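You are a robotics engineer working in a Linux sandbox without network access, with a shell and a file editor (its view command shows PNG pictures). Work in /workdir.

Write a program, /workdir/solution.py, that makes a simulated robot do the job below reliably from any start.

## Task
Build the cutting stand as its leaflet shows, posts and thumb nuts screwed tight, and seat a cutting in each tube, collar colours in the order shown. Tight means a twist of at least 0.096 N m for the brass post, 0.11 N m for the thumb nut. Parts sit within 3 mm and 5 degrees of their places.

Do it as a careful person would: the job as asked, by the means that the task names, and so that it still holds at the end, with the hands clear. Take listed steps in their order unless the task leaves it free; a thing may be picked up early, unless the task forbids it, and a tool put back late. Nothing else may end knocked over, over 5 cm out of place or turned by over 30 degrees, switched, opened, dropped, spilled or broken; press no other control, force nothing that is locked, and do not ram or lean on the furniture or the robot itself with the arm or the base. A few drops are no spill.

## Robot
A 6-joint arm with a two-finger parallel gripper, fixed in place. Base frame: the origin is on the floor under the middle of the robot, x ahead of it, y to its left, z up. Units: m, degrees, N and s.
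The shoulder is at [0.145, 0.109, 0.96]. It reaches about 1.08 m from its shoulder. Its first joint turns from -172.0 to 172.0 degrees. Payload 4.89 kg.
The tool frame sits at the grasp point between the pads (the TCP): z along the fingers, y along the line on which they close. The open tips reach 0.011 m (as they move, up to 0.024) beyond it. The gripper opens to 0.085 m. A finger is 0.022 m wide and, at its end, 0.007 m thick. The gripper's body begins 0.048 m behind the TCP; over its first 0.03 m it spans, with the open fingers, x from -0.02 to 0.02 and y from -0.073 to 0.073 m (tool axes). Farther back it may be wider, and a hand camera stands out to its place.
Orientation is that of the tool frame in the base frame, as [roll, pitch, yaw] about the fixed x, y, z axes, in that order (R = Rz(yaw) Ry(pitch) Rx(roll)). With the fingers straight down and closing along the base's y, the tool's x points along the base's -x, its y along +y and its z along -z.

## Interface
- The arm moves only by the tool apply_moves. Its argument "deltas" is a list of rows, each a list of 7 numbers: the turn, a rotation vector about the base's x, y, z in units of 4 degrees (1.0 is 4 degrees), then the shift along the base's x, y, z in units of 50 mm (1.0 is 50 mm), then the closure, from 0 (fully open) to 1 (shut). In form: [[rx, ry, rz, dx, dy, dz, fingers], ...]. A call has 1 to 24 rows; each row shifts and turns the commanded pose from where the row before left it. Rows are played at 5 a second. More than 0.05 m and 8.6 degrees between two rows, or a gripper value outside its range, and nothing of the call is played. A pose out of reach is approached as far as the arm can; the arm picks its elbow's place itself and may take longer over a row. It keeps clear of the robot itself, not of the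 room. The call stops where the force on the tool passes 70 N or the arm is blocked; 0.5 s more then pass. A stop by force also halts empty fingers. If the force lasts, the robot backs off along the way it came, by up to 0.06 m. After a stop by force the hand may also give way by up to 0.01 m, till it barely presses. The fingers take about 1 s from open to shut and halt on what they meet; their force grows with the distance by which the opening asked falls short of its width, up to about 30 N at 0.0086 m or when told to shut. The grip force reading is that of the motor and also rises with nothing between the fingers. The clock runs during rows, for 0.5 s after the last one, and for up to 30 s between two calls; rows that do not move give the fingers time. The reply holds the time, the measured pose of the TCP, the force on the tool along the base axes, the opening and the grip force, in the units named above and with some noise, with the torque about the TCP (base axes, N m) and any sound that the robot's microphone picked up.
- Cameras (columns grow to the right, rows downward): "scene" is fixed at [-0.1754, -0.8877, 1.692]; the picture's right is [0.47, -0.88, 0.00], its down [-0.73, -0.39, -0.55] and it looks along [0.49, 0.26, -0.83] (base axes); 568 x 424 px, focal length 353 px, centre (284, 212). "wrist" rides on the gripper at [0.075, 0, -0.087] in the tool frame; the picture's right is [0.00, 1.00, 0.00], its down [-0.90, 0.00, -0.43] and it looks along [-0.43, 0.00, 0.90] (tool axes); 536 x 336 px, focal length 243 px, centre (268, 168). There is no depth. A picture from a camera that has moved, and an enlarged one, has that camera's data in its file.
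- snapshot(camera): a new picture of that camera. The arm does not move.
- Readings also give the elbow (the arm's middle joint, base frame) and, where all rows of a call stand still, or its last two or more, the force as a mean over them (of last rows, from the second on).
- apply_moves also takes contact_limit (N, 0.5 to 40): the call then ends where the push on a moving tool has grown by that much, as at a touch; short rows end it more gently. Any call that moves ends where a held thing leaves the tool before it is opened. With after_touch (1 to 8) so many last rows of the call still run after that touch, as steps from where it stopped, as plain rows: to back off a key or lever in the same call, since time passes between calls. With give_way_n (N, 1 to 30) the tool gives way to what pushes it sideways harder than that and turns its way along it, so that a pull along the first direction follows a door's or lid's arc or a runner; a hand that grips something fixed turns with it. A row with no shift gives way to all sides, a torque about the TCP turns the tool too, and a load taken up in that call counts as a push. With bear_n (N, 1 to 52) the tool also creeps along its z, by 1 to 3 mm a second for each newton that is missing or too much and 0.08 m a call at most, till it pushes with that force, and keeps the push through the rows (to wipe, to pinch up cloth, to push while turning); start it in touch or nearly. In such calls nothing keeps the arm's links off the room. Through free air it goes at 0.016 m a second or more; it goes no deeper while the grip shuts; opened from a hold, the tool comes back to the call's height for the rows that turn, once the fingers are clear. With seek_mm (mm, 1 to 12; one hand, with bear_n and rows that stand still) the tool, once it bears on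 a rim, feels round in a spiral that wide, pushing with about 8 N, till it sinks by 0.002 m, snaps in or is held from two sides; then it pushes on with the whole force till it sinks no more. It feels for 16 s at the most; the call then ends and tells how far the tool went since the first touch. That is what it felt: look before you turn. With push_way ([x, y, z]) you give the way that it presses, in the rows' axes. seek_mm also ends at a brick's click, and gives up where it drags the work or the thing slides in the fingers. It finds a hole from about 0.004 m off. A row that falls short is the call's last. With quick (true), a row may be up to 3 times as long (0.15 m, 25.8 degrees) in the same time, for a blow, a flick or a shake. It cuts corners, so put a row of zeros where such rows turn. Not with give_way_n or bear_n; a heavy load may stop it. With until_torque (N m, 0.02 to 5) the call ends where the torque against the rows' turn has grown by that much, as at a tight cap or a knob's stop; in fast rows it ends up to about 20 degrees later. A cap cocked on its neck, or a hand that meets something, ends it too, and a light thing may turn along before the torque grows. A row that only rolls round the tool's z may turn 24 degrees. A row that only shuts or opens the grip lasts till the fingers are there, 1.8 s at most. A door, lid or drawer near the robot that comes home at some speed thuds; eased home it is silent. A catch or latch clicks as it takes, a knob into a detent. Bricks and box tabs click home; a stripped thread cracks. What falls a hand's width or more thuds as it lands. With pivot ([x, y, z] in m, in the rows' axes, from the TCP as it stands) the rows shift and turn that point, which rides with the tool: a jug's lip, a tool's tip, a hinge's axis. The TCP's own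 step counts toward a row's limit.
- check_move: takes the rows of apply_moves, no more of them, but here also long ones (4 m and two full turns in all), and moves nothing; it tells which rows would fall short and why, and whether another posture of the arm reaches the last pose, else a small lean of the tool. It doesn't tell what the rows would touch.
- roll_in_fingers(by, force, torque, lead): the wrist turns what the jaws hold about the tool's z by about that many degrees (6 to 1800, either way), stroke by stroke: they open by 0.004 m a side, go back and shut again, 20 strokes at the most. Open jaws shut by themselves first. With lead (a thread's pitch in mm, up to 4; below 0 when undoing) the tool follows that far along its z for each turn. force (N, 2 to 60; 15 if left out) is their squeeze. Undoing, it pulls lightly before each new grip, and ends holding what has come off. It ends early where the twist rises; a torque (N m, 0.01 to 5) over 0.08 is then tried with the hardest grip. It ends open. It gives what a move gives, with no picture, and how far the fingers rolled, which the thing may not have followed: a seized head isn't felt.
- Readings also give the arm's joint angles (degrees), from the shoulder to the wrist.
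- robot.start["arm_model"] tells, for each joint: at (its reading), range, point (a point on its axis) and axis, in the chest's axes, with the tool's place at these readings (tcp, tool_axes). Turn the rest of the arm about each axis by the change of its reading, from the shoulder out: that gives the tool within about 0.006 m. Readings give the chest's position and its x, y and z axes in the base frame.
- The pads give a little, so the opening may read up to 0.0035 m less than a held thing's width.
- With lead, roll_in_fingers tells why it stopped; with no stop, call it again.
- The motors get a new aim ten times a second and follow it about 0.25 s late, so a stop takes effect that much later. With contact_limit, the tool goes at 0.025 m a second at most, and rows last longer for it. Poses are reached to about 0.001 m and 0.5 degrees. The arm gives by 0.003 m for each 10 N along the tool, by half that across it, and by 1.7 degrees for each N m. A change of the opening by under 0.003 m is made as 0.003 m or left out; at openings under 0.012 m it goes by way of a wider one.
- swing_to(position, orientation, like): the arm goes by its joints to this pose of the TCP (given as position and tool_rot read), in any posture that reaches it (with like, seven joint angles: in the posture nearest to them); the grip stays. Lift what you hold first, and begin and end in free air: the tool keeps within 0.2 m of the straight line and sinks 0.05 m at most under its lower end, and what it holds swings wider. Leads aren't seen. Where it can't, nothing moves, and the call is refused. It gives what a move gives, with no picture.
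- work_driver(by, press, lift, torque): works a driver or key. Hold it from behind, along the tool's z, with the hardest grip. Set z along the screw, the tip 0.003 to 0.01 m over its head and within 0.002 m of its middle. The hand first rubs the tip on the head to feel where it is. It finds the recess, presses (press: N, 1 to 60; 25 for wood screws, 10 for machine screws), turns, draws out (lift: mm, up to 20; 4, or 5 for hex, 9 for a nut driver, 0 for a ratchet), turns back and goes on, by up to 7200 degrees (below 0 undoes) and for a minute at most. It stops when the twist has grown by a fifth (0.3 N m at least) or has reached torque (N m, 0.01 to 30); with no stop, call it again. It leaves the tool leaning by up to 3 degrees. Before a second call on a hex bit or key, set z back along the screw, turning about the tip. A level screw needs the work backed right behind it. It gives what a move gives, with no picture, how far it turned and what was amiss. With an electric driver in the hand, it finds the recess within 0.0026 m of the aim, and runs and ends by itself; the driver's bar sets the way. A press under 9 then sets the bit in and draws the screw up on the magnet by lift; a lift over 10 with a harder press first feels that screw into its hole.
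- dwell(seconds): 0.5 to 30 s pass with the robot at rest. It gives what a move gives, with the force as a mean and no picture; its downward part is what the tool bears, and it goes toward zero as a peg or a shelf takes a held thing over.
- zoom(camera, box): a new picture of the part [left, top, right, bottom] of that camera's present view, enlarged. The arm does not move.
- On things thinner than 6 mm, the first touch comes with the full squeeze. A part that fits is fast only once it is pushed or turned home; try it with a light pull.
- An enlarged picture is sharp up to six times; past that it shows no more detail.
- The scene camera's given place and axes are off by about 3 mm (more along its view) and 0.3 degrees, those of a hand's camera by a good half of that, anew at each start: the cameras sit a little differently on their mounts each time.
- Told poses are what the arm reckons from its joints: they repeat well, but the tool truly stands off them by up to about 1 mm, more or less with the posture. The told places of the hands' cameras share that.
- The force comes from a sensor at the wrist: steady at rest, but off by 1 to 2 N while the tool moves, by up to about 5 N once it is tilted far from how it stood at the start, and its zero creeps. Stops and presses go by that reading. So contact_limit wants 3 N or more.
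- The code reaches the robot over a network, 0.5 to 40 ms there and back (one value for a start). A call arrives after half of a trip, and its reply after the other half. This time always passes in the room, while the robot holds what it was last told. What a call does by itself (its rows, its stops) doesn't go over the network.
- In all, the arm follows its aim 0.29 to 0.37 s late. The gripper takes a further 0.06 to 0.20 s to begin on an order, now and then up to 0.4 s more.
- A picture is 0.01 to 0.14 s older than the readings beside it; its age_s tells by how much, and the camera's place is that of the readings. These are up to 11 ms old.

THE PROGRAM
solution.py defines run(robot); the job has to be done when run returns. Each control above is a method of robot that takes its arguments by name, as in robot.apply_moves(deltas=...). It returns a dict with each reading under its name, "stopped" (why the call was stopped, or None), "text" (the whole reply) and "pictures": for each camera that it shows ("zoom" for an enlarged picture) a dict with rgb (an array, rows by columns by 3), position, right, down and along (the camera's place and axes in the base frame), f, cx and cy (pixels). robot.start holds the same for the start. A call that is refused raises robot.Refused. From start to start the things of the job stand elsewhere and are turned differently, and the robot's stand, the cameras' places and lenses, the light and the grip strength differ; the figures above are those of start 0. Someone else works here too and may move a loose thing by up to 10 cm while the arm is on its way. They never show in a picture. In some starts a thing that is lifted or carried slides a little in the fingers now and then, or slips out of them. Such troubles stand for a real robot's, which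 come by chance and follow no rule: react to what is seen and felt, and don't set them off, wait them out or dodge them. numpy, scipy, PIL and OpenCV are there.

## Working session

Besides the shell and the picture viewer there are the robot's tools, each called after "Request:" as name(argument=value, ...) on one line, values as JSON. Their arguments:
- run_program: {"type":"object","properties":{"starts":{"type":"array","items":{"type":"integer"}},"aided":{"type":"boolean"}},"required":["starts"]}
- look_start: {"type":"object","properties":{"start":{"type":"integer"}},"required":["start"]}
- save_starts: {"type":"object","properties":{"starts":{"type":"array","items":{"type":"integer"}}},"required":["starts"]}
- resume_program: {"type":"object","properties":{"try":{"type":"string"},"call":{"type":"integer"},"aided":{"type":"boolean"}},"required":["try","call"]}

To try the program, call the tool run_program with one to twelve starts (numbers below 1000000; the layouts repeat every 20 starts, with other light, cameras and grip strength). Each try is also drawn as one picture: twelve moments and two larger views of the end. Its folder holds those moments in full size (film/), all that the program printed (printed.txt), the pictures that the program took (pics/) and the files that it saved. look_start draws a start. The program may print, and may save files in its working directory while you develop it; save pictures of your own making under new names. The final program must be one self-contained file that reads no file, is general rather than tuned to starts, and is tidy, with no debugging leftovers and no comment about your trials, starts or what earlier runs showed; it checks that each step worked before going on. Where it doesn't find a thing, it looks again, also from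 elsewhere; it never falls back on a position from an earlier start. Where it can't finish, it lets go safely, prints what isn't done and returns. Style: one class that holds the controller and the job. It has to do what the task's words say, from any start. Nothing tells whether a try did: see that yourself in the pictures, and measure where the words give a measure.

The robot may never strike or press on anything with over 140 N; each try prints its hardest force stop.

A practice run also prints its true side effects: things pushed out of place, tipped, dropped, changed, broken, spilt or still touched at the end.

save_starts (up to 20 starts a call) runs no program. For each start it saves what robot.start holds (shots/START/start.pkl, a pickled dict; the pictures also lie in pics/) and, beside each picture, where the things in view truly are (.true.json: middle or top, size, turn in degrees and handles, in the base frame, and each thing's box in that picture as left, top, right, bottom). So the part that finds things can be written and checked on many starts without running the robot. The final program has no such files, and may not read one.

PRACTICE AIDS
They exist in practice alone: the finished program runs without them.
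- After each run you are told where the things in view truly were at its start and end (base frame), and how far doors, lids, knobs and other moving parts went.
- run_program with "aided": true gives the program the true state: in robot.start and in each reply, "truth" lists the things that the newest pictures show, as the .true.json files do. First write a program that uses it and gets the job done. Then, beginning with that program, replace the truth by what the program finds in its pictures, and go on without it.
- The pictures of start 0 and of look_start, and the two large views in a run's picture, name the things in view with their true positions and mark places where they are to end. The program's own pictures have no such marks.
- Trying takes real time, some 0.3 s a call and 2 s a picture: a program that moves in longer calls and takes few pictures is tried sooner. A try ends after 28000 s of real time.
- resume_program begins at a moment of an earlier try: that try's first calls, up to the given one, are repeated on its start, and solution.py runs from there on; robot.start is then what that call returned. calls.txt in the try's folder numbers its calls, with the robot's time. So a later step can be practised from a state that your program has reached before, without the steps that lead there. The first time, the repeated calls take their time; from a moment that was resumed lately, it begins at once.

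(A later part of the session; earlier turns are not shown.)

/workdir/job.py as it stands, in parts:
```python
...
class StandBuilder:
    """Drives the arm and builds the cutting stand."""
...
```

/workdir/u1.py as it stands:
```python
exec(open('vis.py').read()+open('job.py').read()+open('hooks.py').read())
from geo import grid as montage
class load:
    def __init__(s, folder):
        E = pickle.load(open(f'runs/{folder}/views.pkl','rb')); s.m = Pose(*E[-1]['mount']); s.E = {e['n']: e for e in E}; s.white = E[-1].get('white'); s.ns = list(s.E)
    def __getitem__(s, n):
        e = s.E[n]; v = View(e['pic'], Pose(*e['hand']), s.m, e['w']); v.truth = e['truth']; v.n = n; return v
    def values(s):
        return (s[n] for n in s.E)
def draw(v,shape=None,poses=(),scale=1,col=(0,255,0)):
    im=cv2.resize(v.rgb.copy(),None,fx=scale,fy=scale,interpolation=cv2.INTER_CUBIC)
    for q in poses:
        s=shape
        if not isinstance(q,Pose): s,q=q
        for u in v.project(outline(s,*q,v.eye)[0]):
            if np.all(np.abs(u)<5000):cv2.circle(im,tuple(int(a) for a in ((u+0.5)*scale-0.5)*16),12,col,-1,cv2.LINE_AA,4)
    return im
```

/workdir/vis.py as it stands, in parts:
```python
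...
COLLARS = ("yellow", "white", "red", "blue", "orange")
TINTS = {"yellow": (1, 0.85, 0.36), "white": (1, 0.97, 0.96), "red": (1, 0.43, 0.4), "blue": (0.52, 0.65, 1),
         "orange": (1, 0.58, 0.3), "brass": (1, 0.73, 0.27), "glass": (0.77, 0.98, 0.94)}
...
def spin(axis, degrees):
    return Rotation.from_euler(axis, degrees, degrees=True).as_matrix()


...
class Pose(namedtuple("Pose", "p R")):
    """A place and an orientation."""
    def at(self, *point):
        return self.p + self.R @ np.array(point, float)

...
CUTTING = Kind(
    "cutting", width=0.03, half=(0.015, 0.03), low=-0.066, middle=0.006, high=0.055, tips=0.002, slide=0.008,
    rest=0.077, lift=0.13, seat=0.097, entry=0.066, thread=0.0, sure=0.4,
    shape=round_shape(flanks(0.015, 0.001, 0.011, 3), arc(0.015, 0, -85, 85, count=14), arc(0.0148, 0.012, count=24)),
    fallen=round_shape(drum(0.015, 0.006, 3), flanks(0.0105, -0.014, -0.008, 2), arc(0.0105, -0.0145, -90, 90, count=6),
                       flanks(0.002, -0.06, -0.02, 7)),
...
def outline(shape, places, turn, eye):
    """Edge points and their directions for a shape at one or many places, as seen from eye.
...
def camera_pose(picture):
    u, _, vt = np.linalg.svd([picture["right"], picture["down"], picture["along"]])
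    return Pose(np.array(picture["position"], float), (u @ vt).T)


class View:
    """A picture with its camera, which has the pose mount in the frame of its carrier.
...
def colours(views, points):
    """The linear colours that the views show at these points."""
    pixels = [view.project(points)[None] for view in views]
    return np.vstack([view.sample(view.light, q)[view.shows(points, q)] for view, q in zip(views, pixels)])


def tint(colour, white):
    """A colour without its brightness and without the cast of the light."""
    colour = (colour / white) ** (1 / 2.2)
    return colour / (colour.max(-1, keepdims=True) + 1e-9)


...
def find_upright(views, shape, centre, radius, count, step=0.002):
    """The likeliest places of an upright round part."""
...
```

Request:
run_program(starts=[232,233,234,235,236,237,238,239,244,245,246,247], aided=false)

```text
start 232: the program ran to its end; ended at 1225 s after 449 calls; force stops 0; side effects: none; picture: runs/041_start232/film.png
truly, at the start (base frame, m): stand base middle [0.417, -0.627, 0.767], turned -136.0 degrees; tube rail middle [0.124, -0.838, 0.788], turned -45.0 degrees; glass tube middle [0.46, -0.306, 0.826], turned -132.0 degrees; pothos cutting middle [0.672, -0.348, 0.844], turned -42.0 degrees; glass tube middle [0.506, -0.347, 0.826], turned -132.0 degrees; inch plant cutting middle [0.534, -0.223, 0.843], turned -42.0 degrees; glass tube middle [0.552, -0.389, 0.826], turned -132.0 degrees; mint cutting middle [0.718, -0.389, 0.839], turned -42.0 degrees; glass tube middle [0.598, -0.43, 0.826], turned -132.0 degrees; coleus cutting middle [0.58, -0.265, 0.842], turned -42.0 degrees; glass tube middle [0.644, -0.471, 0.826], turned -132.0 degrees; pilea cutting middle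 [0.627, -0.305, 0.84], turned -42.0 degrees; brass post middle [0.191, -0.714, 0.819], turned -135.0 degrees; brass post middle [0.255, -0.778, 0.819], turned -135.0 degrees; thumb nut middle [0.119, -0.723, 0.782], turned -135.0 degrees; thumb nut middle [0.182, -0.786, 0.782], turned -135.0 degrees
truly, at the end (base frame, m): stand base middle [0.416, -0.626, 0.767], turned -136.0 degrees; tube rail middle [0.417, -0.626, 0.848], turned -136.0 degrees; glass tube middle [0.489, -0.557, 0.816], turned 129.0 degrees; pothos cutting middle [0.489, -0.558, 0.864], turned -136.0 degrees; glass tube middle [0.452, -0.592, 0.816], turned 130.0 degrees; inch plant cutting middle [0.453, -0.593, 0.863], turned -136.0 degrees; glass tube middle [0.416, -0.627, 0.816], turned 131.0 degrees; mint cutting middle [0.417, -0.627, 0.859], turned -136.0 degrees; glass tube middle [0.38, -0.662, 0.816], turned 131.0 degrees; coleus cutting middle [0.381, -0.662, 0.862], turned -136.0 degrees; glass tube middle [0.344, -0.696, 0.816], turned 130.0 degrees; pilea cutting middle [0.347, -0.698, 0.86], turned -136.0 degrees; brass post middle [0.517, -0.528, 0.818], turned -101.0 degrees; brass post middle [0.315, -0.724, 0.818], turned -102.0 degrees; thumb nut middle [0.517, -0.528, 0.862], turned -91.0 degrees; thumb nut middle [0.315, -0.724, 0.862], turned -104.0 degrees
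The stand is built and the five cuttings are seated.

start 233: the program ran to its end; ended at 1288 s after 474 calls; force stops 0; side effects: none; picture: runs/041_start233/film.png
truly, at the start (base frame, m): stand base middle [0.4, -0.677, 0.767], turned -134.0 degrees; tube rail middle [0.113, -0.908, 0.788], turned -45.0 degrees; glass tube middle [0.459, -0.386, 0.826], turned -130.0 degrees; pothos cutting middle [0.672, -0.422, 0.844], turned -40.0 degrees; glass tube middle [0.506, -0.426, 0.826], turned -130.0 degrees; inch plant cutting middle [0.531, -0.301, 0.843], turned -40.0 degrees; glass tube middle [0.553, -0.466, 0.826], turned -130.0 degrees; mint cutting middle [0.719, -0.462, 0.839], turned -40.0 degrees; glass tube middle [0.6, -0.507, 0.826], turned -130.0 degrees; coleus cutting middle [0.578, -0.342, 0.842], turned -40.0 degrees; glass tube middle [0.648, -0.547, 0.826], turned -130.0 degrees; pilea cutting middle [0.626, -0.38, 0.84], turned -40.0 degrees; brass post middle [0.18, -0.784, 0.819], turned -135.0 degrees; brass post middle [0.243, -0.847, 0.819], turned -135.0 degrees; thumb nut middle [0.107, -0.793, 0.782], turned -135.0 degrees; thumb nut middle [0.171, -0.856, 0.782], turned -135.0 degrees
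truly, at the end (base frame, m): stand base middle [0.4, -0.677, 0.767], turned -133.0 degrees; tube rail middle [0.4, -0.677, 0.848], turned -134.0 degrees; glass tube middle [0.468, -0.605, 0.816], turned 145.0 degrees; pothos cutting middle [0.469, -0.605, 0.864], turned -134.0 degrees; glass tube middle [0.434, -0.641, 0.817], turned 140.0 degrees; inch plant cutting middle [0.435, -0.642, 0.863], turned -133.0 degrees; glass tube middle [0.4, -0.678, 0.817], turned 140.0 degrees; mint cutting middle [0.401, -0.678, 0.859], turned -134.0 degrees; glass tube middle [0.365, -0.714, 0.817], turned 139.0 degrees; coleus cutting middle [0.366, -0.714, 0.862], turned -133.0 degrees; glass tube middle [0.331, -0.749, 0.816], turned 143.0 degrees; pilea cutting middle [0.333, -0.751, 0.86], turned -134.0 degrees; brass post middle [0.497, -0.575, 0.818], turned -97.0 degrees; brass post middle [0.303, -0.779, 0.818], turned -100.0 degrees; thumb nut middle [0.303, -0.779, 0.862], turned -86.0 degrees; thumb nut middle [0.497, -0.575, 0.862], turned -101.0 degrees
The stand is built and the five cuttings are seated.

start 234: the program ran to its end; ended at 1156 s after 420 calls; force stops 0; side effects: none; picture: runs/041_start234/film.png
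truly, at the start (base frame, m): stand base middle [0.413, -0.676, 0.767], turned -3.0 degrees; tube rail middle [0.124, -0.909, 0.788], turned -45.0 degrees; glass tube middle [0.478, -0.367, 0.826], turned -136.0 degrees; pothos cutting middle [0.687, -0.423, 0.844], turned -46.0 degrees; glass tube middle [0.521, -0.411, 0.826], turned -136.0 degrees; inch plant cutting middle [0.558, -0.289, 0.843], turned -46.0 degrees; glass tube middle [0.564, -0.456, 0.826], turned -136.0 degrees; mint cutting middle [0.73, -0.468, 0.839], turned -46.0 degrees; glass tube middle [0.608, -0.5, 0.826], turned -136.0 degrees; coleus cutting middle [0.601, -0.334, 0.842], turned -46.0 degrees; glass tube middle [0.651, -0.545, 0.826], turned -136.0 degrees; pilea cutting middle [0.646, -0.377, 0.84], turned -46.0 degrees; brass post middle [0.191, -0.785, 0.819], turned -135.0 degrees; brass post middle [0.255, -0.849, 0.819], turned -135.0 degrees; thumb nut middle [0.119, -0.793, 0.782], turned -135.0 degrees; thumb nut middle [0.182, -0.857, 0.782], turned -135.0 degrees
truly, at the end (base frame, m): stand base middle [0.413, -0.676, 0.767], turned -3.0 degrees; tube rail middle [0.412, -0.676, 0.848], turned -3.0 degrees; glass tube middle [0.313, -0.672, 0.817], turned -103.0 degrees; pothos cutting middle [0.312, -0.672, 0.864], turned 171.0 degrees; glass tube middle [0.362, -0.674, 0.816], turned -97.0 degrees; inch plant cutting middle [0.362, -0.675, 0.863], turned 177.0 degrees; glass tube middle [0.412, -0.675, 0.816], turned -97.0 degrees; mint cutting middle [0.412, -0.676, 0.859], turned 178.0 degrees; glass tube middle [0.462, -0.678, 0.816], turned -97.0 degrees; coleus cutting middle [0.462, -0.679, 0.862], turned 178.0 degrees; glass tube middle [0.512, -0.681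, 0.816], turned -95.0 degrees; pilea cutting middle [0.512, -0.684, 0.86], turned 178.0 degrees; brass post middle [0.272, -0.669, 0.818], turned -57.0 degrees; brass post middle [0.554, -0.682, 0.818], turned 30.0 degrees; thumb nut middle [0.272, -0.669, 0.862], turned -55.0 degrees; thumb nut middle [0.554, -0.682, 0.862], turned 34.0 degrees
The stand is built and the five cuttings are seated.

start 235: the program ran to its end; ended at 1159 s after 412 calls; force stops 0; side effects: none; picture: runs/041_start235/film.png
truly, at the start (base frame, m): stand base middle [0.322, -0.704, 0.767], turned -95.0 degrees; tube rail middle [0.018, -0.944, 0.788], turned -45.0 degrees; glass tube middle [0.351, -0.398, 0.826], turned -134.0 degrees; pothos cutting middle [0.562, -0.446, 0.844], turned -44.0 degrees; glass tube middle [0.396, -0.44, 0.826], turned -134.0 degrees; inch plant cutting middle [0.428, -0.317, 0.843], turned -44.0 degrees; glass tube middle [0.441, -0.483, 0.826], turned -134.0 degrees; mint cutting middle [0.607, -0.489, 0.839], turned -44.0 degrees; glass tube middle [0.486, -0.526, 0.826], turned -134.0 degrees; coleus cutting middle [0.473, -0.36, 0.842], turned -44.0 degrees; glass tube middle [0.531, -0.569, 0.826], turned -134.0 degrees; pilea cutting middle [0.519, -0.401, 0.84], turned -44.0 degrees; brass post middle [0.085, -0.82, 0.819], turned -135.0 degrees; brass post middle [0.148, -0.884, 0.819], turned -135.0 degrees; thumb nut middle [0.013, -0.829, 0.782], turned -135.0 degrees; thumb nut middle [0.076, -0.892, 0.782], turned -135.0 degrees
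truly, at the end (base frame, m): stand base middle [0.322, -0.704, 0.767], turned -95.0 degrees; tube rail middle [0.322, -0.703, 0.848], turned -95.0 degrees; glass tube middle [0.33, -0.603, 0.816], turned -175.0 degrees; pothos cutting middle [0.331, -0.604, 0.864], turned -95.0 degrees; glass tube middle [0.327, -0.654, 0.816], turned -176.0 degrees; inch plant cutting middle [0.328, -0.654, 0.863], turned -95.0 degrees; glass tube middle [0.322, -0.704, 0.816], turned -177.0 degrees; mint cutting middle [0.322, -0.704, 0.859], turned -95.0 degrees; glass tube middle [0.318, -0.753, 0.816], turned -178.0 degrees; coleus cutting middle [0.319, -0.753, 0.862], turned -95.0 degrees; glass tube middle [0.314, -0.803, 0.817], turned -178.0 degrees; pilea cutting middle [0.317, -0.803, 0.86], turned -95.0 degrees; brass post middle [0.333, -0.563, 0.818], turned -52.0 degrees; brass post middle [0.31, -0.844, 0.818], turned -56.0 degrees; thumb nut middle [0.333, -0.563, 0.862], turned -48.0 degrees; thumb nut middle [0.31, -0.844, 0.862], turned -62.0 degrees
The stand is built and the five cuttings are seated.

start 236: the program ran to its end; ended at 1357 s after 450 calls; force stops 0; side effects: none; picture: runs/041_start236/film.png
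truly, at the start (base frame, m): stand base middle [0.426, -0.545, 0.767], turned -133.0 degrees; tube rail middle [0.124, -0.767, 0.788], turned -45.0 degrees; glass tube middle [0.467, -0.248, 0.826], turned -135.0 degrees; pothos cutting middle [0.677, -0.301, 0.844], turned -45.0 degrees; glass tube middle [0.511, -0.292, 0.826], turned -135.0 degrees; inch plant cutting middle [0.546, -0.17, 0.843], turned -45.0 degrees; glass tube middle [0.555, -0.336, 0.826], turned -135.0 degrees; mint cutting middle [0.721, -0.345, 0.839], turned -45.0 degrees; glass tube middle [0.599, -0.38, 0.826], turned -135.0 degrees; coleus cutting middle [0.59, -0.214, 0.842], turned -45.0 degrees; glass tube middle [0.643, -0.424, 0.826], turned -135.0 degrees; pilea cutting middle [0.635, -0.256, 0.84], turned -45.0 degrees; brass post middle [0.191, -0.643, 0.819], turned -135.0 degrees; brass post middle [0.255, -0.707, 0.819], turned -135.0 degrees; thumb nut middle [0.119, -0.652, 0.782], turned -135.0 degrees; thumb nut middle [0.182, -0.716, 0.782], turned -135.0 degrees
truly, at the end (base frame, m): stand base middle [0.426, -0.544, 0.767], turned -132.0 degrees; tube rail middle [0.426, -0.545, 0.848], turned -132.0 degrees; glass tube middle [0.493, -0.471, 0.816], turned 124.0 degrees; pothos cutting middle [0.494, -0.471, 0.864], turned -132.0 degrees; glass tube middle [0.459, -0.508, 0.816], turned 126.0 degrees; inch plant cutting middle [0.461, -0.509, 0.863], turned -132.0 degrees; glass tube middle [0.426, -0.545, 0.816], turned 127.0 degrees; mint cutting middle [0.427, -0.545, 0.859], turned -133.0 degrees; glass tube middle [0.393, -0.583, 0.816], turned 127.0 degrees; coleus cutting middle [0.393, -0.583, 0.862], turned -132.0 degrees; glass tube middle [0.359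, -0.619, 0.816], turned 128.0 degrees; pilea cutting middle [0.635, -0.256, 0.84], turned -45.0 degrees; brass post middle [0.52, -0.439, 0.818], turned -98.0 degrees; brass post middle [0.331, -0.649, 0.818], turned -102.0 degrees; thumb nut middle [0.52, -0.44, 0.862], turned -94.0 degrees; thumb nut middle [0.331, -0.649, 0.862], turned -97.0 degrees
Not finished: the orange cutting at +100 mm could not be picked up. Not done: orange cutting at +100 mm.

start 237: the program ran to its end; ended at 1171 s after 417 calls; force stops 0; side effects: none; picture: runs/041_start237/film.png
truly, at the start (base frame, m): stand base middle [0.335, -0.535, 0.767], turned -140.0 degrees; tube rail middle [0.042, -0.767, 0.788], turned -44.0 degrees; glass tube middle [0.4, -0.245, 0.826], turned -135.0 degrees; pothos cutting middle [0.61, -0.3, 0.844], turned -45.0 degrees; glass tube middle [0.444, -0.29, 0.826], turned -135.0 degrees; inch plant cutting middle [0.479, -0.167, 0.843], turned -45.0 degrees; glass tube middle [0.487, -0.334, 0.826], turned -135.0 degrees; mint cutting middle [0.653, -0.344, 0.839], turned -45.0 degrees; glass tube middle [0.531, -0.378, 0.826], turned -135.0 degrees; coleus cutting middle [0.523, -0.211, 0.842], turned -45.0 degrees; glass tube middle [0.575, -0.422, 0.826], turned -135.0 degrees; pilea cutting middle [0.568, -0.254, 0.84], turned -45.0 degrees; brass post middle [0.107, -0.643, 0.819], turned -134.0 degrees; brass post middle [0.172, -0.706, 0.819], turned -134.0 degrees; thumb nut middle [0.035, -0.652, 0.782], turned -134.0 degrees; thumb nut middle [0.1, -0.715, 0.782], turned -134.0 degrees
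truly, at the end (base frame, m): stand base middle [0.335, -0.535, 0.767], turned -140.0 degrees; tube rail middle [0.336, -0.535, 0.848], turned -140.0 degrees; glass tube middle [0.412, -0.471, 0.816], turned 121.0 degrees; pothos cutting middle [0.413, -0.471, 0.864], turned -140.0 degrees; glass tube middle [0.374, -0.503, 0.816], turned 120.0 degrees; inch plant cutting middle [0.375, -0.505, 0.863], turned -140.0 degrees; glass tube middle [0.336, -0.535, 0.816], turned 122.0 degrees; mint cutting middle [0.336, -0.536, 0.859], turned -140.0 degrees; glass tube middle [0.297, -0.568, 0.816], turned 122.0 degrees; coleus cutting middle [0.298, -0.569, 0.862], turned -140.0 degrees; glass tube middle [0.259, -0.6, 0.816], turned 124.0 degrees; pilea cutting middle [0.261, -0.603, 0.86], turned -140.0 degrees; brass post middle [0.443, -0.444, 0.818], turned -98.0 degrees; brass post middle [0.227, -0.626, 0.818], turned -104.0 degrees; thumb nut middle [0.443, -0.444, 0.862], turned -92.0 degrees; thumb nut middle [0.227, -0.626, 0.862], turned -94.0 degrees
The stand is built and the five cuttings are seated.

start 238: the program ran to its end; ended at 1171 s after 413 calls; force stops 0; side effects: none; picture: runs/041_start238/film.png
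truly, at the start (base frame, m): stand base middle [0.341, -0.543, 0.767], turned -147.0 degrees; tube rail middle [0.053, -0.767, 0.788], turned -45.0 degrees; glass tube middle [0.393, -0.241, 0.826], turned -133.0 degrees; pothos cutting middle [0.605, -0.286, 0.844], turned -43.0 degrees; glass tube middle [0.439, -0.283, 0.826], turned -133.0 degrees; inch plant cutting middle [0.468, -0.16, 0.843], turned -43.0 degrees; glass tube middle [0.484, -0.325, 0.826], turned -133.0 degrees; mint cutting middle [0.65, -0.328, 0.839], turned -43.0 degrees; glass tube middle [0.53, -0.367, 0.826], turned -133.0 degrees; coleus cutting middle [0.514, -0.202, 0.842], turned -43.0 degrees; glass tube middle [0.575, -0.409, 0.826], turned -133.0 degrees; pilea cutting middle [0.561, -0.242, 0.84], turned -43.0 degrees; brass post middle [0.12, -0.643, 0.819], turned -135.0 degrees; brass post middle [0.184, -0.707, 0.819], turned -135.0 degrees; thumb nut middle [0.048, -0.652, 0.782], turned -135.0 degrees; thumb nut middle [0.112, -0.716, 0.782], turned -135.0 degrees
truly, at the end (base frame, m): stand base middle [0.341, -0.542, 0.767], turned -147.0 degrees; tube rail middle [0.341, -0.543, 0.848], turned -147.0 degrees; glass tube middle [0.425, -0.489, 0.816], turned 116.0 degrees; pothos cutting middle [0.425, -0.489, 0.864], turned -148.0 degrees; glass tube middle [0.383, -0.516, 0.816], turned 116.0 degrees; inch plant cutting middle [0.384, -0.518, 0.863], turned -147.0 degrees; glass tube middle [0.341, -0.543, 0.816], turned 118.0 degrees; mint cutting middle [0.341, -0.544, 0.859], turned -147.0 degrees; glass tube middle [0.299, -0.57, 0.816], turned 117.0 degrees; coleus cutting middle [0.299, -0.571, 0.862], turned -148.0 degrees; glass tube middle [0.257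, -0.597, 0.816], turned 119.0 degrees; pilea cutting middle [0.258, -0.6, 0.86], turned -147.0 degrees; brass post middle [0.459, -0.466, 0.818], turned -107.0 degrees; brass post middle [0.222, -0.619, 0.818], turned -112.0 degrees; thumb nut middle [0.459, -0.466, 0.862], turned -99.0 degrees; thumb nut middle [0.222, -0.619, 0.862], turned -102.0 degrees
The stand is built and the five cuttings are seated.

start 239: the program ran to its end; ended at 1173 s after 467 calls; force stops 0; side effects: none; picture: runs/041_start239/film.png
truly, at the start (base frame, m): stand base middle [0.397, -0.805, 0.767], turned -119.0 degrees; tube rail middle [0.088, -1.015, 0.788], turned -45.0 degrees; glass tube middle [0.431, -0.459, 0.826], turned -135.0 degrees; pothos cutting middle [0.641, -0.512, 0.844], turned -45.0 degrees; glass tube middle [0.475, -0.503, 0.826], turned -135.0 degrees; inch plant cutting middle [0.509, -0.38, 0.843], turned -45.0 degrees; glass tube middle [0.519, -0.546, 0.826], turned -135.0 degrees; mint cutting middle [0.685, -0.555, 0.839], turned -45.0 degrees; glass tube middle [0.562, -0.59, 0.826], turned -135.0 degrees; coleus cutting middle [0.553, -0.424, 0.842], turned -45.0 degrees; glass tube middle [0.606, -0.634, 0.826], turned -135.0 degrees; pilea cutting middle [0.598, -0.466, 0.84], turned -45.0 degrees; brass post middle [0.156, -0.891, 0.819], turned -135.0 degrees; brass post middle [0.219, -0.955, 0.819], turned -135.0 degrees; thumb nut middle [0.083, -0.899, 0.782], turned -135.0 degrees; thumb nut middle [0.147, -0.963, 0.782], turned -135.0 degrees
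truly, at the end (base frame, m): stand base middle [0.366, -0.771, 0.767], turned -132.0 degrees; tube rail middle [0.367, -0.77, 0.848], turned -132.0 degrees; glass tube middle [0.434, -0.697, 0.816], turned 144.0 degrees; pothos cutting middle [0.435, -0.698, 0.864], turned -132.0 degrees; glass tube middle [0.4, -0.734, 0.816], turned 144.0 degrees; inch plant cutting middle [0.401, -0.735, 0.863], turned -133.0 degrees; glass tube middle [0.367, -0.771, 0.816], turned 147.0 degrees; mint cutting middle [0.367, -0.772, 0.859], turned -132.0 degrees; glass tube middle [0.332, -0.807, 0.817], turned 143.0 degrees; coleus cutting middle [0.333, -0.808, 0.862], turned -133.0 degrees; glass tube middle [0.299, -0.845, 0.816], turned -128.0 degrees; pilea cutting middle [0.301, -0.847, 0.86], turned -133.0 degrees; brass post middle [0.461, -0.667, 0.818], turned -93.0 degrees; brass post middle [0.271, -0.875, 0.818], turned -97.0 degrees; thumb nut middle [0.461, -0.667, 0.862], turned -87.0 degrees; thumb nut middle [0.271, -0.875, 0.862], turned -95.0 degrees
The stand is built and the five cuttings are seated.

start 244: the program ran to its end; ended at 1204 s after 457 calls; force stops 0; side effects: none; picture: runs/041_start244/film.png
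truly, at the start (base frame, m): stand base middle [0.418, -0.693, 0.767], turned -136.0 degrees; tube rail middle [0.124, -0.909, 0.788], turned -45.0 degrees; glass tube middle [0.468, -0.389, 0.826], turned -134.0 degrees; pothos cutting middle [0.679, -0.439, 0.844], turned -44.0 degrees; glass tube middle [0.513, -0.432, 0.826], turned -134.0 degrees; inch plant cutting middle [0.546, -0.309, 0.843], turned -44.0 degrees; glass tube middle [0.557, -0.475, 0.826], turned -134.0 degrees; mint cutting middle [0.723, -0.482, 0.839], turned -44.0 degrees; glass tube middle [0.602, -0.519, 0.826], turned -134.0 degrees; coleus cutting middle [0.59, -0.353, 0.842], turned -44.0 degrees; glass tube middle [0.646, -0.562, 0.826], turned -134.0 degrees; pilea cutting middle [0.636, -0.394, 0.84], turned -44.0 degrees; brass post middle [0.191, -0.785, 0.819], turned -135.0 degrees; brass post middle [0.255, -0.849, 0.819], turned -135.0 degrees; thumb nut middle [0.119, -0.793, 0.782], turned -135.0 degrees; thumb nut middle [0.182, -0.857, 0.782], turned -135.0 degrees
truly, at the end (base frame, m): stand base middle [0.418, -0.693, 0.767], turned -136.0 degrees; tube rail middle [0.418, -0.693, 0.848], turned -136.0 degrees; glass tube middle [0.491, -0.624, 0.816], turned 133.0 degrees; pothos cutting middle [0.491, -0.625, 0.864], turned -141.0 degrees; glass tube middle [0.454, -0.659, 0.816], turned 133.0 degrees; inch plant cutting middle [0.455, -0.66, 0.863], turned -137.0 degrees; glass tube middle [0.418, -0.694, 0.816], turned 133.0 degrees; mint cutting middle [0.418, -0.694, 0.859], turned -136.0 degrees; glass tube middle [0.382, -0.728, 0.816], turned 129.0 degrees; coleus cutting middle [0.383, -0.729, 0.862], turned -137.0 degrees; glass tube middle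 [0.346, -0.763, 0.816], turned 128.0 degrees; pilea cutting middle [0.348, -0.765, 0.86], turned -136.0 degrees; brass post middle [0.519, -0.595, 0.818], turned -100.0 degrees; brass post middle [0.316, -0.791, 0.818], turned -101.0 degrees; thumb nut middle [0.519, -0.595, 0.862], turned -115.0 degrees; thumb nut middle [0.316, -0.791, 0.862], turned -113.0 degrees
The stand is built and the five cuttings are seated.

start 245: the program ran to its end; ended at 1155 s after 410 calls; force stops 0; side effects: none; picture: runs/041_start245/film.png
truly, at the start (base frame, m): stand base middle [0.258, -0.676, 0.767], turned -1.0 degrees; tube rail middle [-0.018, -0.909, 0.788], turned -45.0 degrees; glass tube middle [0.309, -0.373, 0.826], turned -132.0 degrees; pothos cutting middle [0.522, -0.415, 0.844], turned -42.0 degrees; glass tube middle [0.355, -0.415, 0.826], turned -132.0 degrees; inch plant cutting middle [0.384, -0.29, 0.843], turned -42.0 degrees; glass tube middle [0.401, -0.456, 0.826], turned -132.0 degrees; mint cutting middle [0.568, -0.457, 0.839], turned -42.0 degrees; glass tube middle [0.447, -0.498, 0.826], turned -132.0 degrees; coleus cutting middle [0.43, -0.332, 0.842], turned -42.0 degrees; glass tube middle [0.494, -0.539, 0.826], turned -132.0 degrees; pilea cutting middle [0.477, -0.372, 0.84], turned -42.0 degrees; brass post middle [0.049, -0.785, 0.819], turned -135.0 degrees; brass post middle [0.113, -0.849, 0.819], turned -135.0 degrees; thumb nut middle [-0.023, -0.793, 0.782], turned -135.0 degrees; thumb nut middle [0.041, -0.857, 0.782], turned -135.0 degrees
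truly, at the end (base frame, m): stand base middle [0.258, -0.675, 0.767], turned -1.0 degrees; tube rail middle [0.257, -0.676, 0.848], turned -1.0 degrees; glass tube middle [0.158, -0.675, 0.816], turned 102.0 degrees; pothos cutting middle [0.158, -0.676, 0.864], turned 176.0 degrees; glass tube middle [0.208, -0.675, 0.816], turned -78.0 degrees; inch plant cutting middle [0.208, -0.676, 0.863], turned 179.0 degrees; glass tube middle [0.258, -0.675, 0.817], turned -80.0 degrees; mint cutting middle [0.258, -0.676, 0.859], turned 179.0 degrees; glass tube middle [0.308, -0.676, 0.817], turned -81.0 degrees; coleus cutting middle [0.308, -0.677, 0.862], turned 179.0 degrees; pilea cutting middle [0.358, -0.68, 0.86], turned 180.0 degrees; brass post middle [0.117, -0.674, 0.818], turned -45.0 degrees; thumb nut middle [0.117, -0.674, 0.862], turned -36.0 degrees; cutting stand leaflet middle [0.452, -0.862, 0.883], turned -135.0 degrees; cutting tray middle [0.442, -0.412, 0.799], turned -132.0 degrees; rail tray middle [0.025, -0.866, 0.766], turned -135.0 degrees
The stand is built and the five cuttings are seated.

start 246: the program ran to its end; ended at 1173 s after 426 calls; force stops 0; side effects: none; picture: runs/041_start246/film.png
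truly, at the start (base frame, m): stand base middle [0.307, -0.727, 0.767], turned -145.0 degrees; tube rail middle [0.018, -0.944, 0.788], turned -45.0 degrees; glass tube middle [0.366, -0.408, 0.826], turned -134.0 degrees; pothos cutting middle [0.577, -0.459, 0.844], turned -44.0 degrees; glass tube middle [0.411, -0.452, 0.826], turned -134.0 degrees; inch plant cutting middle [0.444, -0.329, 0.843], turned -44.0 degrees; glass tube middle [0.455, -0.495, 0.826], turned -134.0 degrees; mint cutting middle [0.621, -0.502, 0.839], turned -44.0 degrees; glass tube middle [0.499, -0.538, 0.826], turned -134.0 degrees; coleus cutting middle [0.488, -0.372, 0.842], turned -44.0 degrees; glass tube middle [0.544, -0.581, 0.826], turned -134.0 degrees; pilea cutting middle [0.534, -0.414, 0.84], turned -44.0 degrees; brass post middle [0.085, -0.82, 0.819], turned -135.0 degrees; brass post middle [0.148, -0.884, 0.819], turned -135.0 degrees; thumb nut middle [0.013, -0.829, 0.782], turned -135.0 degrees; thumb nut middle [0.076, -0.892, 0.782], turned -135.0 degrees
truly, at the end (base frame, m): stand base middle [0.306, -0.727, 0.767], turned -145.0 degrees; tube rail middle [0.306, -0.728, 0.848], turned -145.0 degrees; glass tube middle [0.389, -0.67, 0.816], turned 134.0 degrees; pothos cutting middle [0.389, -0.671, 0.864], turned -145.0 degrees; glass tube middle [0.347, -0.698, 0.817], turned 134.0 degrees; inch plant cutting middle [0.348, -0.7, 0.863], turned -145.0 degrees; glass tube middle [0.306, -0.728, 0.816], turned 132.0 degrees; mint cutting middle [0.307, -0.728, 0.859], turned -145.0 degrees; glass tube middle [0.266, -0.757, 0.816], turned 132.0 degrees; coleus cutting middle [0.266, -0.757, 0.862], turned -145.0 degrees; glass tube middle [0.224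, -0.785, 0.816], turned 131.0 degrees; pilea cutting middle [0.226, -0.788, 0.86], turned -145.0 degrees; brass post middle [0.421, -0.646, 0.818], turned -101.0 degrees; brass post middle [0.191, -0.808, 0.818], turned -106.0 degrees; thumb nut middle [0.421, -0.646, 0.862], turned -126.0 degrees; thumb nut middle [0.191, -0.808, 0.862], turned -100.0 degrees
The stand is built and the five cuttings are seated.

start 247: the program ran to its end; ended at 1208 s after 431 calls; force stops 0; side effects: none; picture: runs/041_start247/film.png
truly, at the start (base frame, m): stand base middle [0.451, -0.645, 0.767], turned -139.0 degrees; tube rail middle [0.159, -0.873, 0.788], turned -45.0 degrees; glass tube middle [0.491, -0.359, 0.826], turned -128.0 degrees; pothos cutting middle [0.705, -0.387, 0.844], turned -38.0 degrees; glass tube middle [0.54, -0.397, 0.826], turned -128.0 degrees; inch plant cutting middle [0.56, -0.272, 0.843], turned -38.0 degrees; glass tube middle [0.588, -0.436, 0.826], turned -128.0 degrees; mint cutting middle [0.754, -0.425, 0.839], turned -38.0 degrees; glass tube middle [0.637, -0.474, 0.826], turned -128.0 degrees; coleus cutting middle [0.608, -0.31, 0.842], turned -38.0 degrees; glass tube middle [0.686, -0.512, 0.826], turned -128.0 degrees; pilea cutting middle [0.658, -0.347, 0.84], turned -38.0 degrees; brass post middle [0.226, -0.75, 0.819], turned -135.0 degrees; brass post middle [0.29, -0.813, 0.819], turned -135.0 degrees; thumb nut middle [0.154, -0.758, 0.782], turned -135.0 degrees; thumb nut middle [0.218, -0.822, 0.782], turned -135.0 degrees
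truly, at the end (base frame, m): stand base middle [0.45, -0.644, 0.767], turned -139.0 degrees; tube rail middle [0.451, -0.644, 0.848], turned -139.0 degrees; glass tube middle [0.526, -0.58, 0.816], turned 132.0 degrees; pothos cutting middle [0.527, -0.58, 0.864], turned -140.0 degrees; glass tube middle [0.489, -0.612, 0.816], turned 132.0 degrees; inch plant cutting middle [0.49, -0.614, 0.863], turned -139.0 degrees; glass tube middle [0.451, -0.644, 0.816], turned 133.0 degrees; mint cutting middle [0.451, -0.645, 0.859], turned -139.0 degrees; glass tube middle [0.413, -0.677, 0.816], turned 132.0 degrees; coleus cutting middle [0.413, -0.678, 0.862], turned -144.0 degrees; glass tube middle [0.375, -0.71, 0.816], turned 132.0 degrees; pilea cutting middle [0.376, -0.713, 0.86], turned -139.0 degrees; brass post middle [0.557, -0.552, 0.818], turned -107.0 degrees; brass post middle [0.344, -0.737, 0.818], turned -110.0 degrees; thumb nut middle [0.557, -0.552, 0.862], turned -106.0 degrees; thumb nut middle [0.344, -0.737, 0.862], turned -103.0 degrees
The stand is built and the five cuttings are seated.
```

```bash
cd /workdir && tail -62 runs/041_start236/calls.txt | awk '{printf "%s:%s:%s ", $1, $2, substr($4,1,1)}'; echo; ls runs/041_start236/pics/*.png | tail -30 | xargs -n1 basename | tr '\n' ' '; cat runs/041_start236/pics/$(ls runs/041_start236/pics | grep json | tail -1); python - <<'EOF'
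import cv2, glob, numpy as np
P = sorted(glob.glob('runs/041_start236/pics/*zoom.png'))
sel = P[:6] + P[-30:-24]
ims = []
for p in sel:
    im = cv2.resize(cv2.imread(p), (536, 336)); cv2.putText(im, p[-12:-9], (8, 26), 0, 0.9, (0, 255, 255), 2); ims.append(im)
cv2.imwrite('t.png', np.vstack([np.hstack(ims[k:k+3]) for k in range(0, len(ims), 3)]))
EOF
```

```text
389:1149.9:a 390:1151.4:a 391:1151.4:z 392:1154.8:a 393:1154.8:z 394:1159.3:a 395:1159.3:z 396:1161.9:a 397:1161.9:z 398:1164.4:a 399:1164.5:z 400:1166.8:a 401:1166.8:z 402:1169.8:a 403:1169.8:z 404:1172.8:a 405:1172.8:z 406:1181.7:a 407:1181.7:z 408:1216.3:a 409:1216.3:z 410:1218.7:a 411:1218.7:z 412:1222.4:a 413:1222.5:z 414:1235.3:a 415:1235.4:z 416:1237.9:a 417:1238.0:z 418:1240.9:a 419:1240.9:z 420:1243.9:a 421:1243.9:z 422:1246.9:a 423:1246.9:z 424:1255.1:a 425:1255.2:z 426:1288.5:a 427:1288.6:z 428:1290.9:a 429:1290.9:z 430:1293.3:a 431:1293.3:z 432:1296.2:a 433:1296.3:z 434:1299.2:a 435:1299.3:z 436:1307.4:a 437:1307.5:z 438:1341.8:a 439:1341.9:z 440:1344.4:a 441:1344.4:z 442:1347.0:a 443:1347.0:z 444:1349.3:a 445:1349.4:z 446:1352.3:a 447:1352.4:z 448:1355.3:a 449:1355.3:z 450:1356.7:a 
426_zoom.png 428_zoom.png 430_zoom.png 432_zoom.png 434_zoom.png 436_zoom.png 438_zoom.png 440_zoom.png 442_zoom.png 445_zoom.png 447_zoom.png 449_zoom.png 451_zoom.png 453_zoom.png 455_zoom.png 457_zoom.png 459_zoom.png 461_zoom.png 464_zoom.png 466_zoom.png 468_zoom.png 470_zoom.png 472_zoom.png 474_zoom.png 476_zoom.png 478_zoom.png 480_zoom.png 482_zoom.png 484_zoom.png 486_zoom.png {"position": [0.0283, -0.6625, 1.1875], "right": [0.9338, 0.3577, 0.004], "down": [0.316, -0.8301, 0.4595], "along": [0.1677, -0.4278, -0.8882], "f": 243.1, "cx": 268.0, "cy": 168.0, "age_s": 0.03}
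```

View /workdir/t.png

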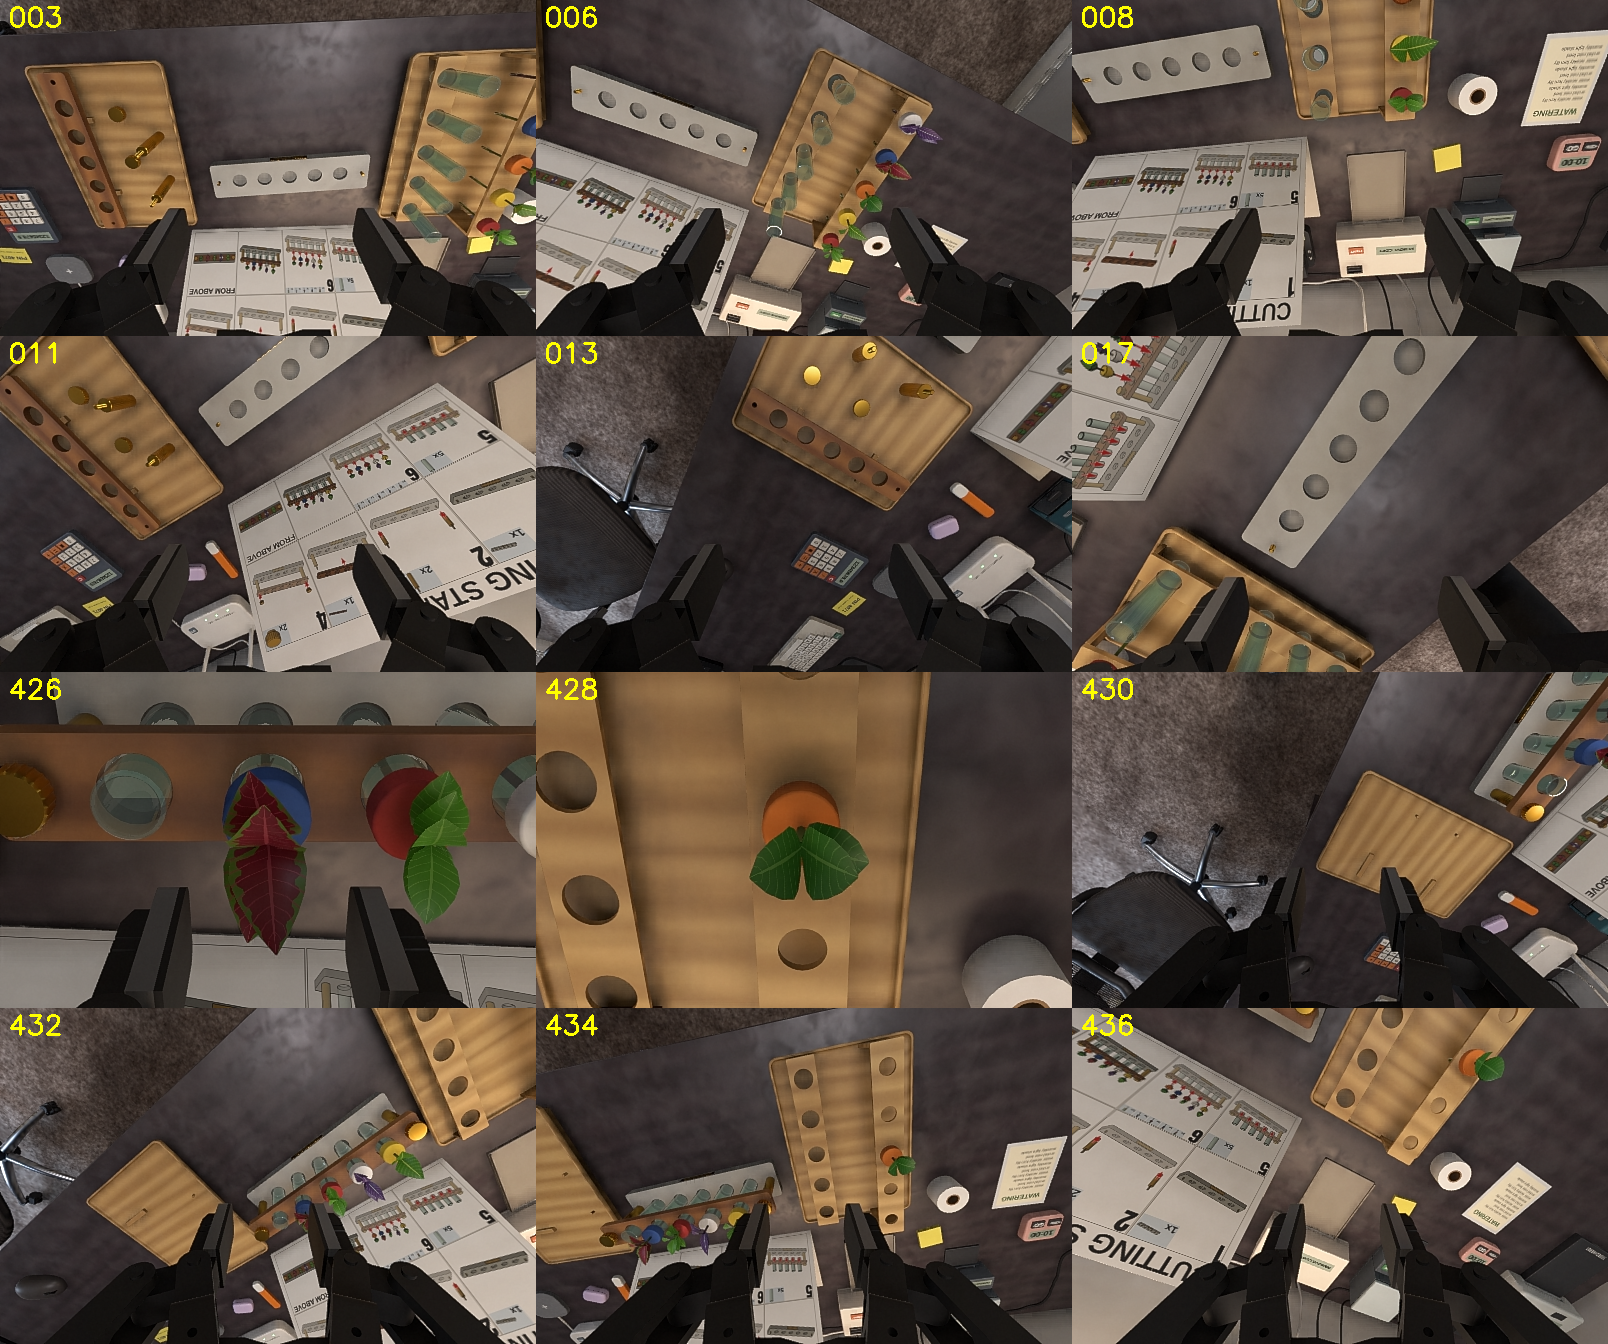

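```bash
cd /workdir && cat > u2.py <<'EOF'
exec(open('u1.py').read())
import json, glob
def pic(folder, n):
    p = f'runs/{folder}/pics/{n:03d}_zoom'; d = json.load(open(p + '.json')); d['rgb'] = cv2.imread(p + '.png')[..., ::-1].copy()
    return View(d, camera_pose(d), Pose(np.zeros(3), np.eye(3)))
def numbers(folder): return [int(p[-12:-9]) for p in sorted(glob.glob(f'runs/{folder}/pics/*zoom.png'))]
EOF
cat > w6.py <<'EOF'
exec(open('u2.py').read())
F = '041_start236'; N = numbers(F); print(N[:14])
b = StandBuilder.__new__(StandBuilder)
base = Pose(np.array([0.426, -0.545, 0.772]), spin('z', -133))
V = [pic(F, n) for n in N[5:11]]
b.white = np.median(colours(V, np.array([base.at(x, y, 0) for x in np.linspace(-0.12, 0.12, 13) for y in (-0.026, 0.026)])), 0); print('white', b.white)
c = np.array([0.6335, -0.2575, 0.849])
def shares(views, pose):
    t = tint(np.vstack([colours([v], outline(CUTTING.skin, *pose, v.eye)[0]) for v in views]), b.white)
    return {k: round(float(np.mean(np.linalg.norm(t - v, axis=1) < 0.19)), 2) for k, v in TINTS.items() if k in ('orange', 'red', 'yellow')}, np.median(t, 0).round(2)
v = pic(F, 428)
for s, q in find_upright([v], CUTTING.shape, c, 0.026, 3): print('close', round(s, 3), ((q.p - c) * 1000).round(1), shares([v], q))
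later = [n for n in N if n > 428]
for k in range(0, len(later), 6):
    V = [pic(F, n) for n in later[k:k+6]]
    print(later[k:k+6], [(round(s, 2), ((q.p - c) * 1000).round(1), shares(V, q)) for s, q in find_upright(V, CUTTING.shape, c, 0.02, 1, 0.003)])
q = find_upright([v], CUTTING.shape, c, 0.026, 3)[0][1]
cv2.imwrite('t.png', draw(v, CUTTING.shape, [q], 3)[150:800, 450:1150, ::-1])
EOF
python w6.py; grep -h "close cutting" runs/0{34,37,40}_start*/log.txt | awk '{print $5}' | sort -n | awk '{a[NR]=$1} END{print NR, a[1], a[2], a[3], a[4], a[5], a[10], a[20], a[int(NR/2)]}';  grep -h "over cutting" runs/0{34,37,40}_start*/log.txt | awk '{print $5}' | sort -n | awk '{a[NR]=$1} END{print NR, a[1], a[2], a[3], a[4], a[5], a[10], a[20], a[int(NR/2)]}'
```

```text
[3, 6, 8, 11, 13, 17, 19, 22, 24, 27, 29, 32, 36, 39]
white [0.3383 0.2899 0.2304]
close 0.587 [ 1.9 -2.9  0. ] ({'yellow': 0.0, 'red': 0.94, 'orange': 0.97}, array([1.  , 0.55, 0.29], dtype=float32))
close 0.316 [15.4 23.8  0. ] ({'yellow': 0.03, 'red': 0.0, 'orange': 0.0}, array([1.  , 0.79, 0.55], dtype=float32))
close 0.281 [ 11.3 -18.1   0. ] ({'yellow': 0.09, 'red': 0.06, 'orange': 0.09}, array([0.55, 1.  , 0.42], dtype=float32))
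[430, 432, 434, 436, 438, 440] [(0.62, array([ 0.4, -2.7,  0. ]), ({'yellow': 0.0, 'red': 0.92, 'orange': 1.0}, array([1.  , 0.57, 0.29], dtype=float32)))]
[442, 445, 447, 449, 451, 453] [(0.6, array([-1.3, -0.2,  0. ]), ({'yellow': 0.0, 'red': 0.77, 'orange': 0.83}, array([1.  , 0.57, 0.29], dtype=float32)))]
[455, 457, 459, 461, 464, 466] [(0.53, array([-1.2, -0.6,  0. ]), ({'yellow': 0.02, 'red': 0.77, 'orange': 0.83}, array([1.  , 0.58, 0.3 ], dtype=float32)))]
[468, 470, 472, 474, 476, 478] [(0.18, array([-5.7,  7.1,  0. ]), ({'yellow': 0.0, 'red': 0.03, 'orange': 0.03}, array([1.  , 0.8 , 0.56], dtype=float32)))]
[480, 482, 484, 486] [(0.59, array([ 0.3, -2.7,  0. ]), ({'yellow': 0.0, 'red': 0.92, 'orange': 0.98}, array([1.  , 0.57, 0.29], dtype=float32)))]
170     0.444 0.457 0.470 0.570
166 0.539 0.541 0.554 0.555 0.555 0.569 0.610 0.706
```

View /workdir/t.png

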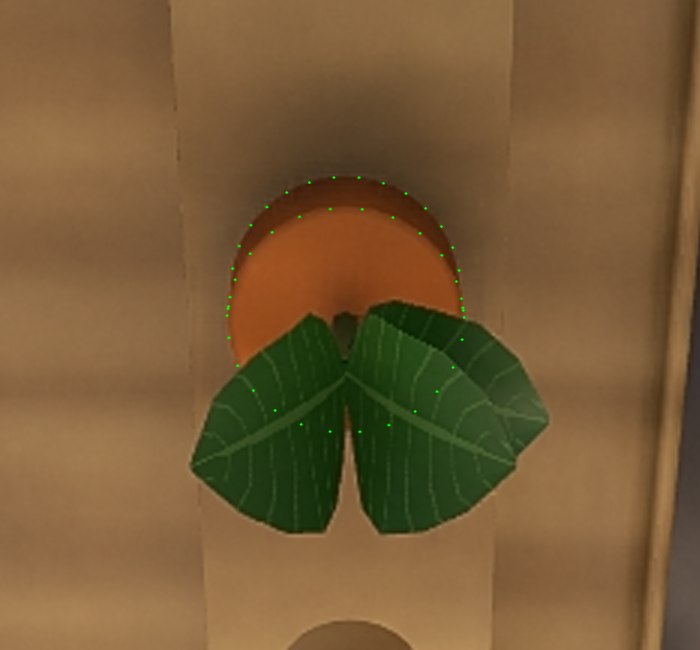

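```bash
cd /workdir && grep -n "close cutting *$" runs/0{34,37,40}_start*/log.txt; cat > w7.py <<'EOF'
exec(open('u1.py').read())
import re, glob
SP = {'pothos': 'yellow', 'inch': 'white', 'mint': 'red', 'coleus': 'blue', 'pilea': 'orange'}
W = np.array([TINTS[c] for c in COLLARS]); rows = []
for d in sorted(sum((glob.glob(f'runs/{k}_start*') for k in sys.argv[1:]), [])):
    f = d[5:]; L = load(f)
    for line in open(d + '/log.txt'):
        m = re.match(r'(\d+) \S+ (close|placed) cutting ([\d.]+) \[([^\]]+)\]', line)
        if not m or int(m[1]) not in L.E or float(m[3]) < 0.4: continue
        v = L[int(m[1])]; p = np.array(m[4].split(), float)
        ts = [t for t in v.truth if 'cutting' in t['name'] and t['name'].split()[0] in SP]
        if not ts: continue
        t = min(ts, key=lambda t: np.linalg.norm(p[:2] - t['centre'][:2]))
        if np.linalg.norm(p[:2] - t['centre'][:2]) > 0.008: continue
        T = tint(colours([v], outline(CUTTING.skin, p, np.eye(3), v.eye)[0]), L.white)
        if len(T) < 5: continue
        D = np.linalg.norm(T[:, None] - W, axis=2); k = COLLARS.index(SP[t['name'].split()[0]])
        old = (D < 0.19).mean(0); new = np.bincount(D.argmin(1)[D.min(1) < 0.19], minlength=5) / len(T)
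        rows.append((k, old[k], old[k] - np.delete(old, k).max(), new[k], new[k] - np.delete(new, k).max(), *np.median(T[D[:, k] < 0.25], 0)))
R = np.array(rows)
for k, c in enumerate(COLLARS):
    r = R[R[:, 0] == k]; P = lambda x: np.percentile(x, [0, 5, 50]).round(2)
    print(c, len(r), 'old margin', P(r[:, 2]), 'new share', P(r[:, 3]), 'new margin', P(r[:, 4]), 'tint lo', np.nanmin(r[:, 5:], 0).round(2), 'hi', np.nanmax(r[:, 5:], 0).round(2))
EOF
python w7.py 025 034 037 040 2>&1 | tail
```

```text
runs/034_start154/log.txt:180:388 1086.1 close cutting
runs/034_start158/log.txt:146:320 1042.2 close cutting
runs/037_start145/log.txt:150:310 971.1 close cutting
runs/037_start145/log.txt:151:310 971.1 close cutting
yellow 131 old margin [0.5  0.73 1.  ] new share [0.5  0.73 1.  ] new margin [0.5  0.73 1.  ] tint lo [1.   0.81 0.28] hi [1.   0.9  0.43]
white 137 old margin [0.56 0.68 0.94] new share [0.56 0.68 0.94] new margin [0.56 0.68 0.94] tint lo [0.89 0.92 0.93] hi [1.   0.99 1.  ]
red 132 old margin [0.06 0.31 0.53] new share [0.28 0.44 0.66] new margin [0.06 0.41 0.59] tint lo [1.   0.36 0.34] hi [1.   0.45 0.45]
blue 144 old margin [0.16 0.28 0.78] new share [0.31 0.47 0.81] new margin [0.16 0.28 0.78] tint lo [0.37 0.55 1.  ] hi [0.45 0.61 1.  ]
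orange 127 old margin [0.03 0.09 0.38] new share [0.5  0.5  0.97] new margin [0.19 0.5  0.97] tint lo [1.   0.55 0.25] hi [1.   0.62 0.32]
```

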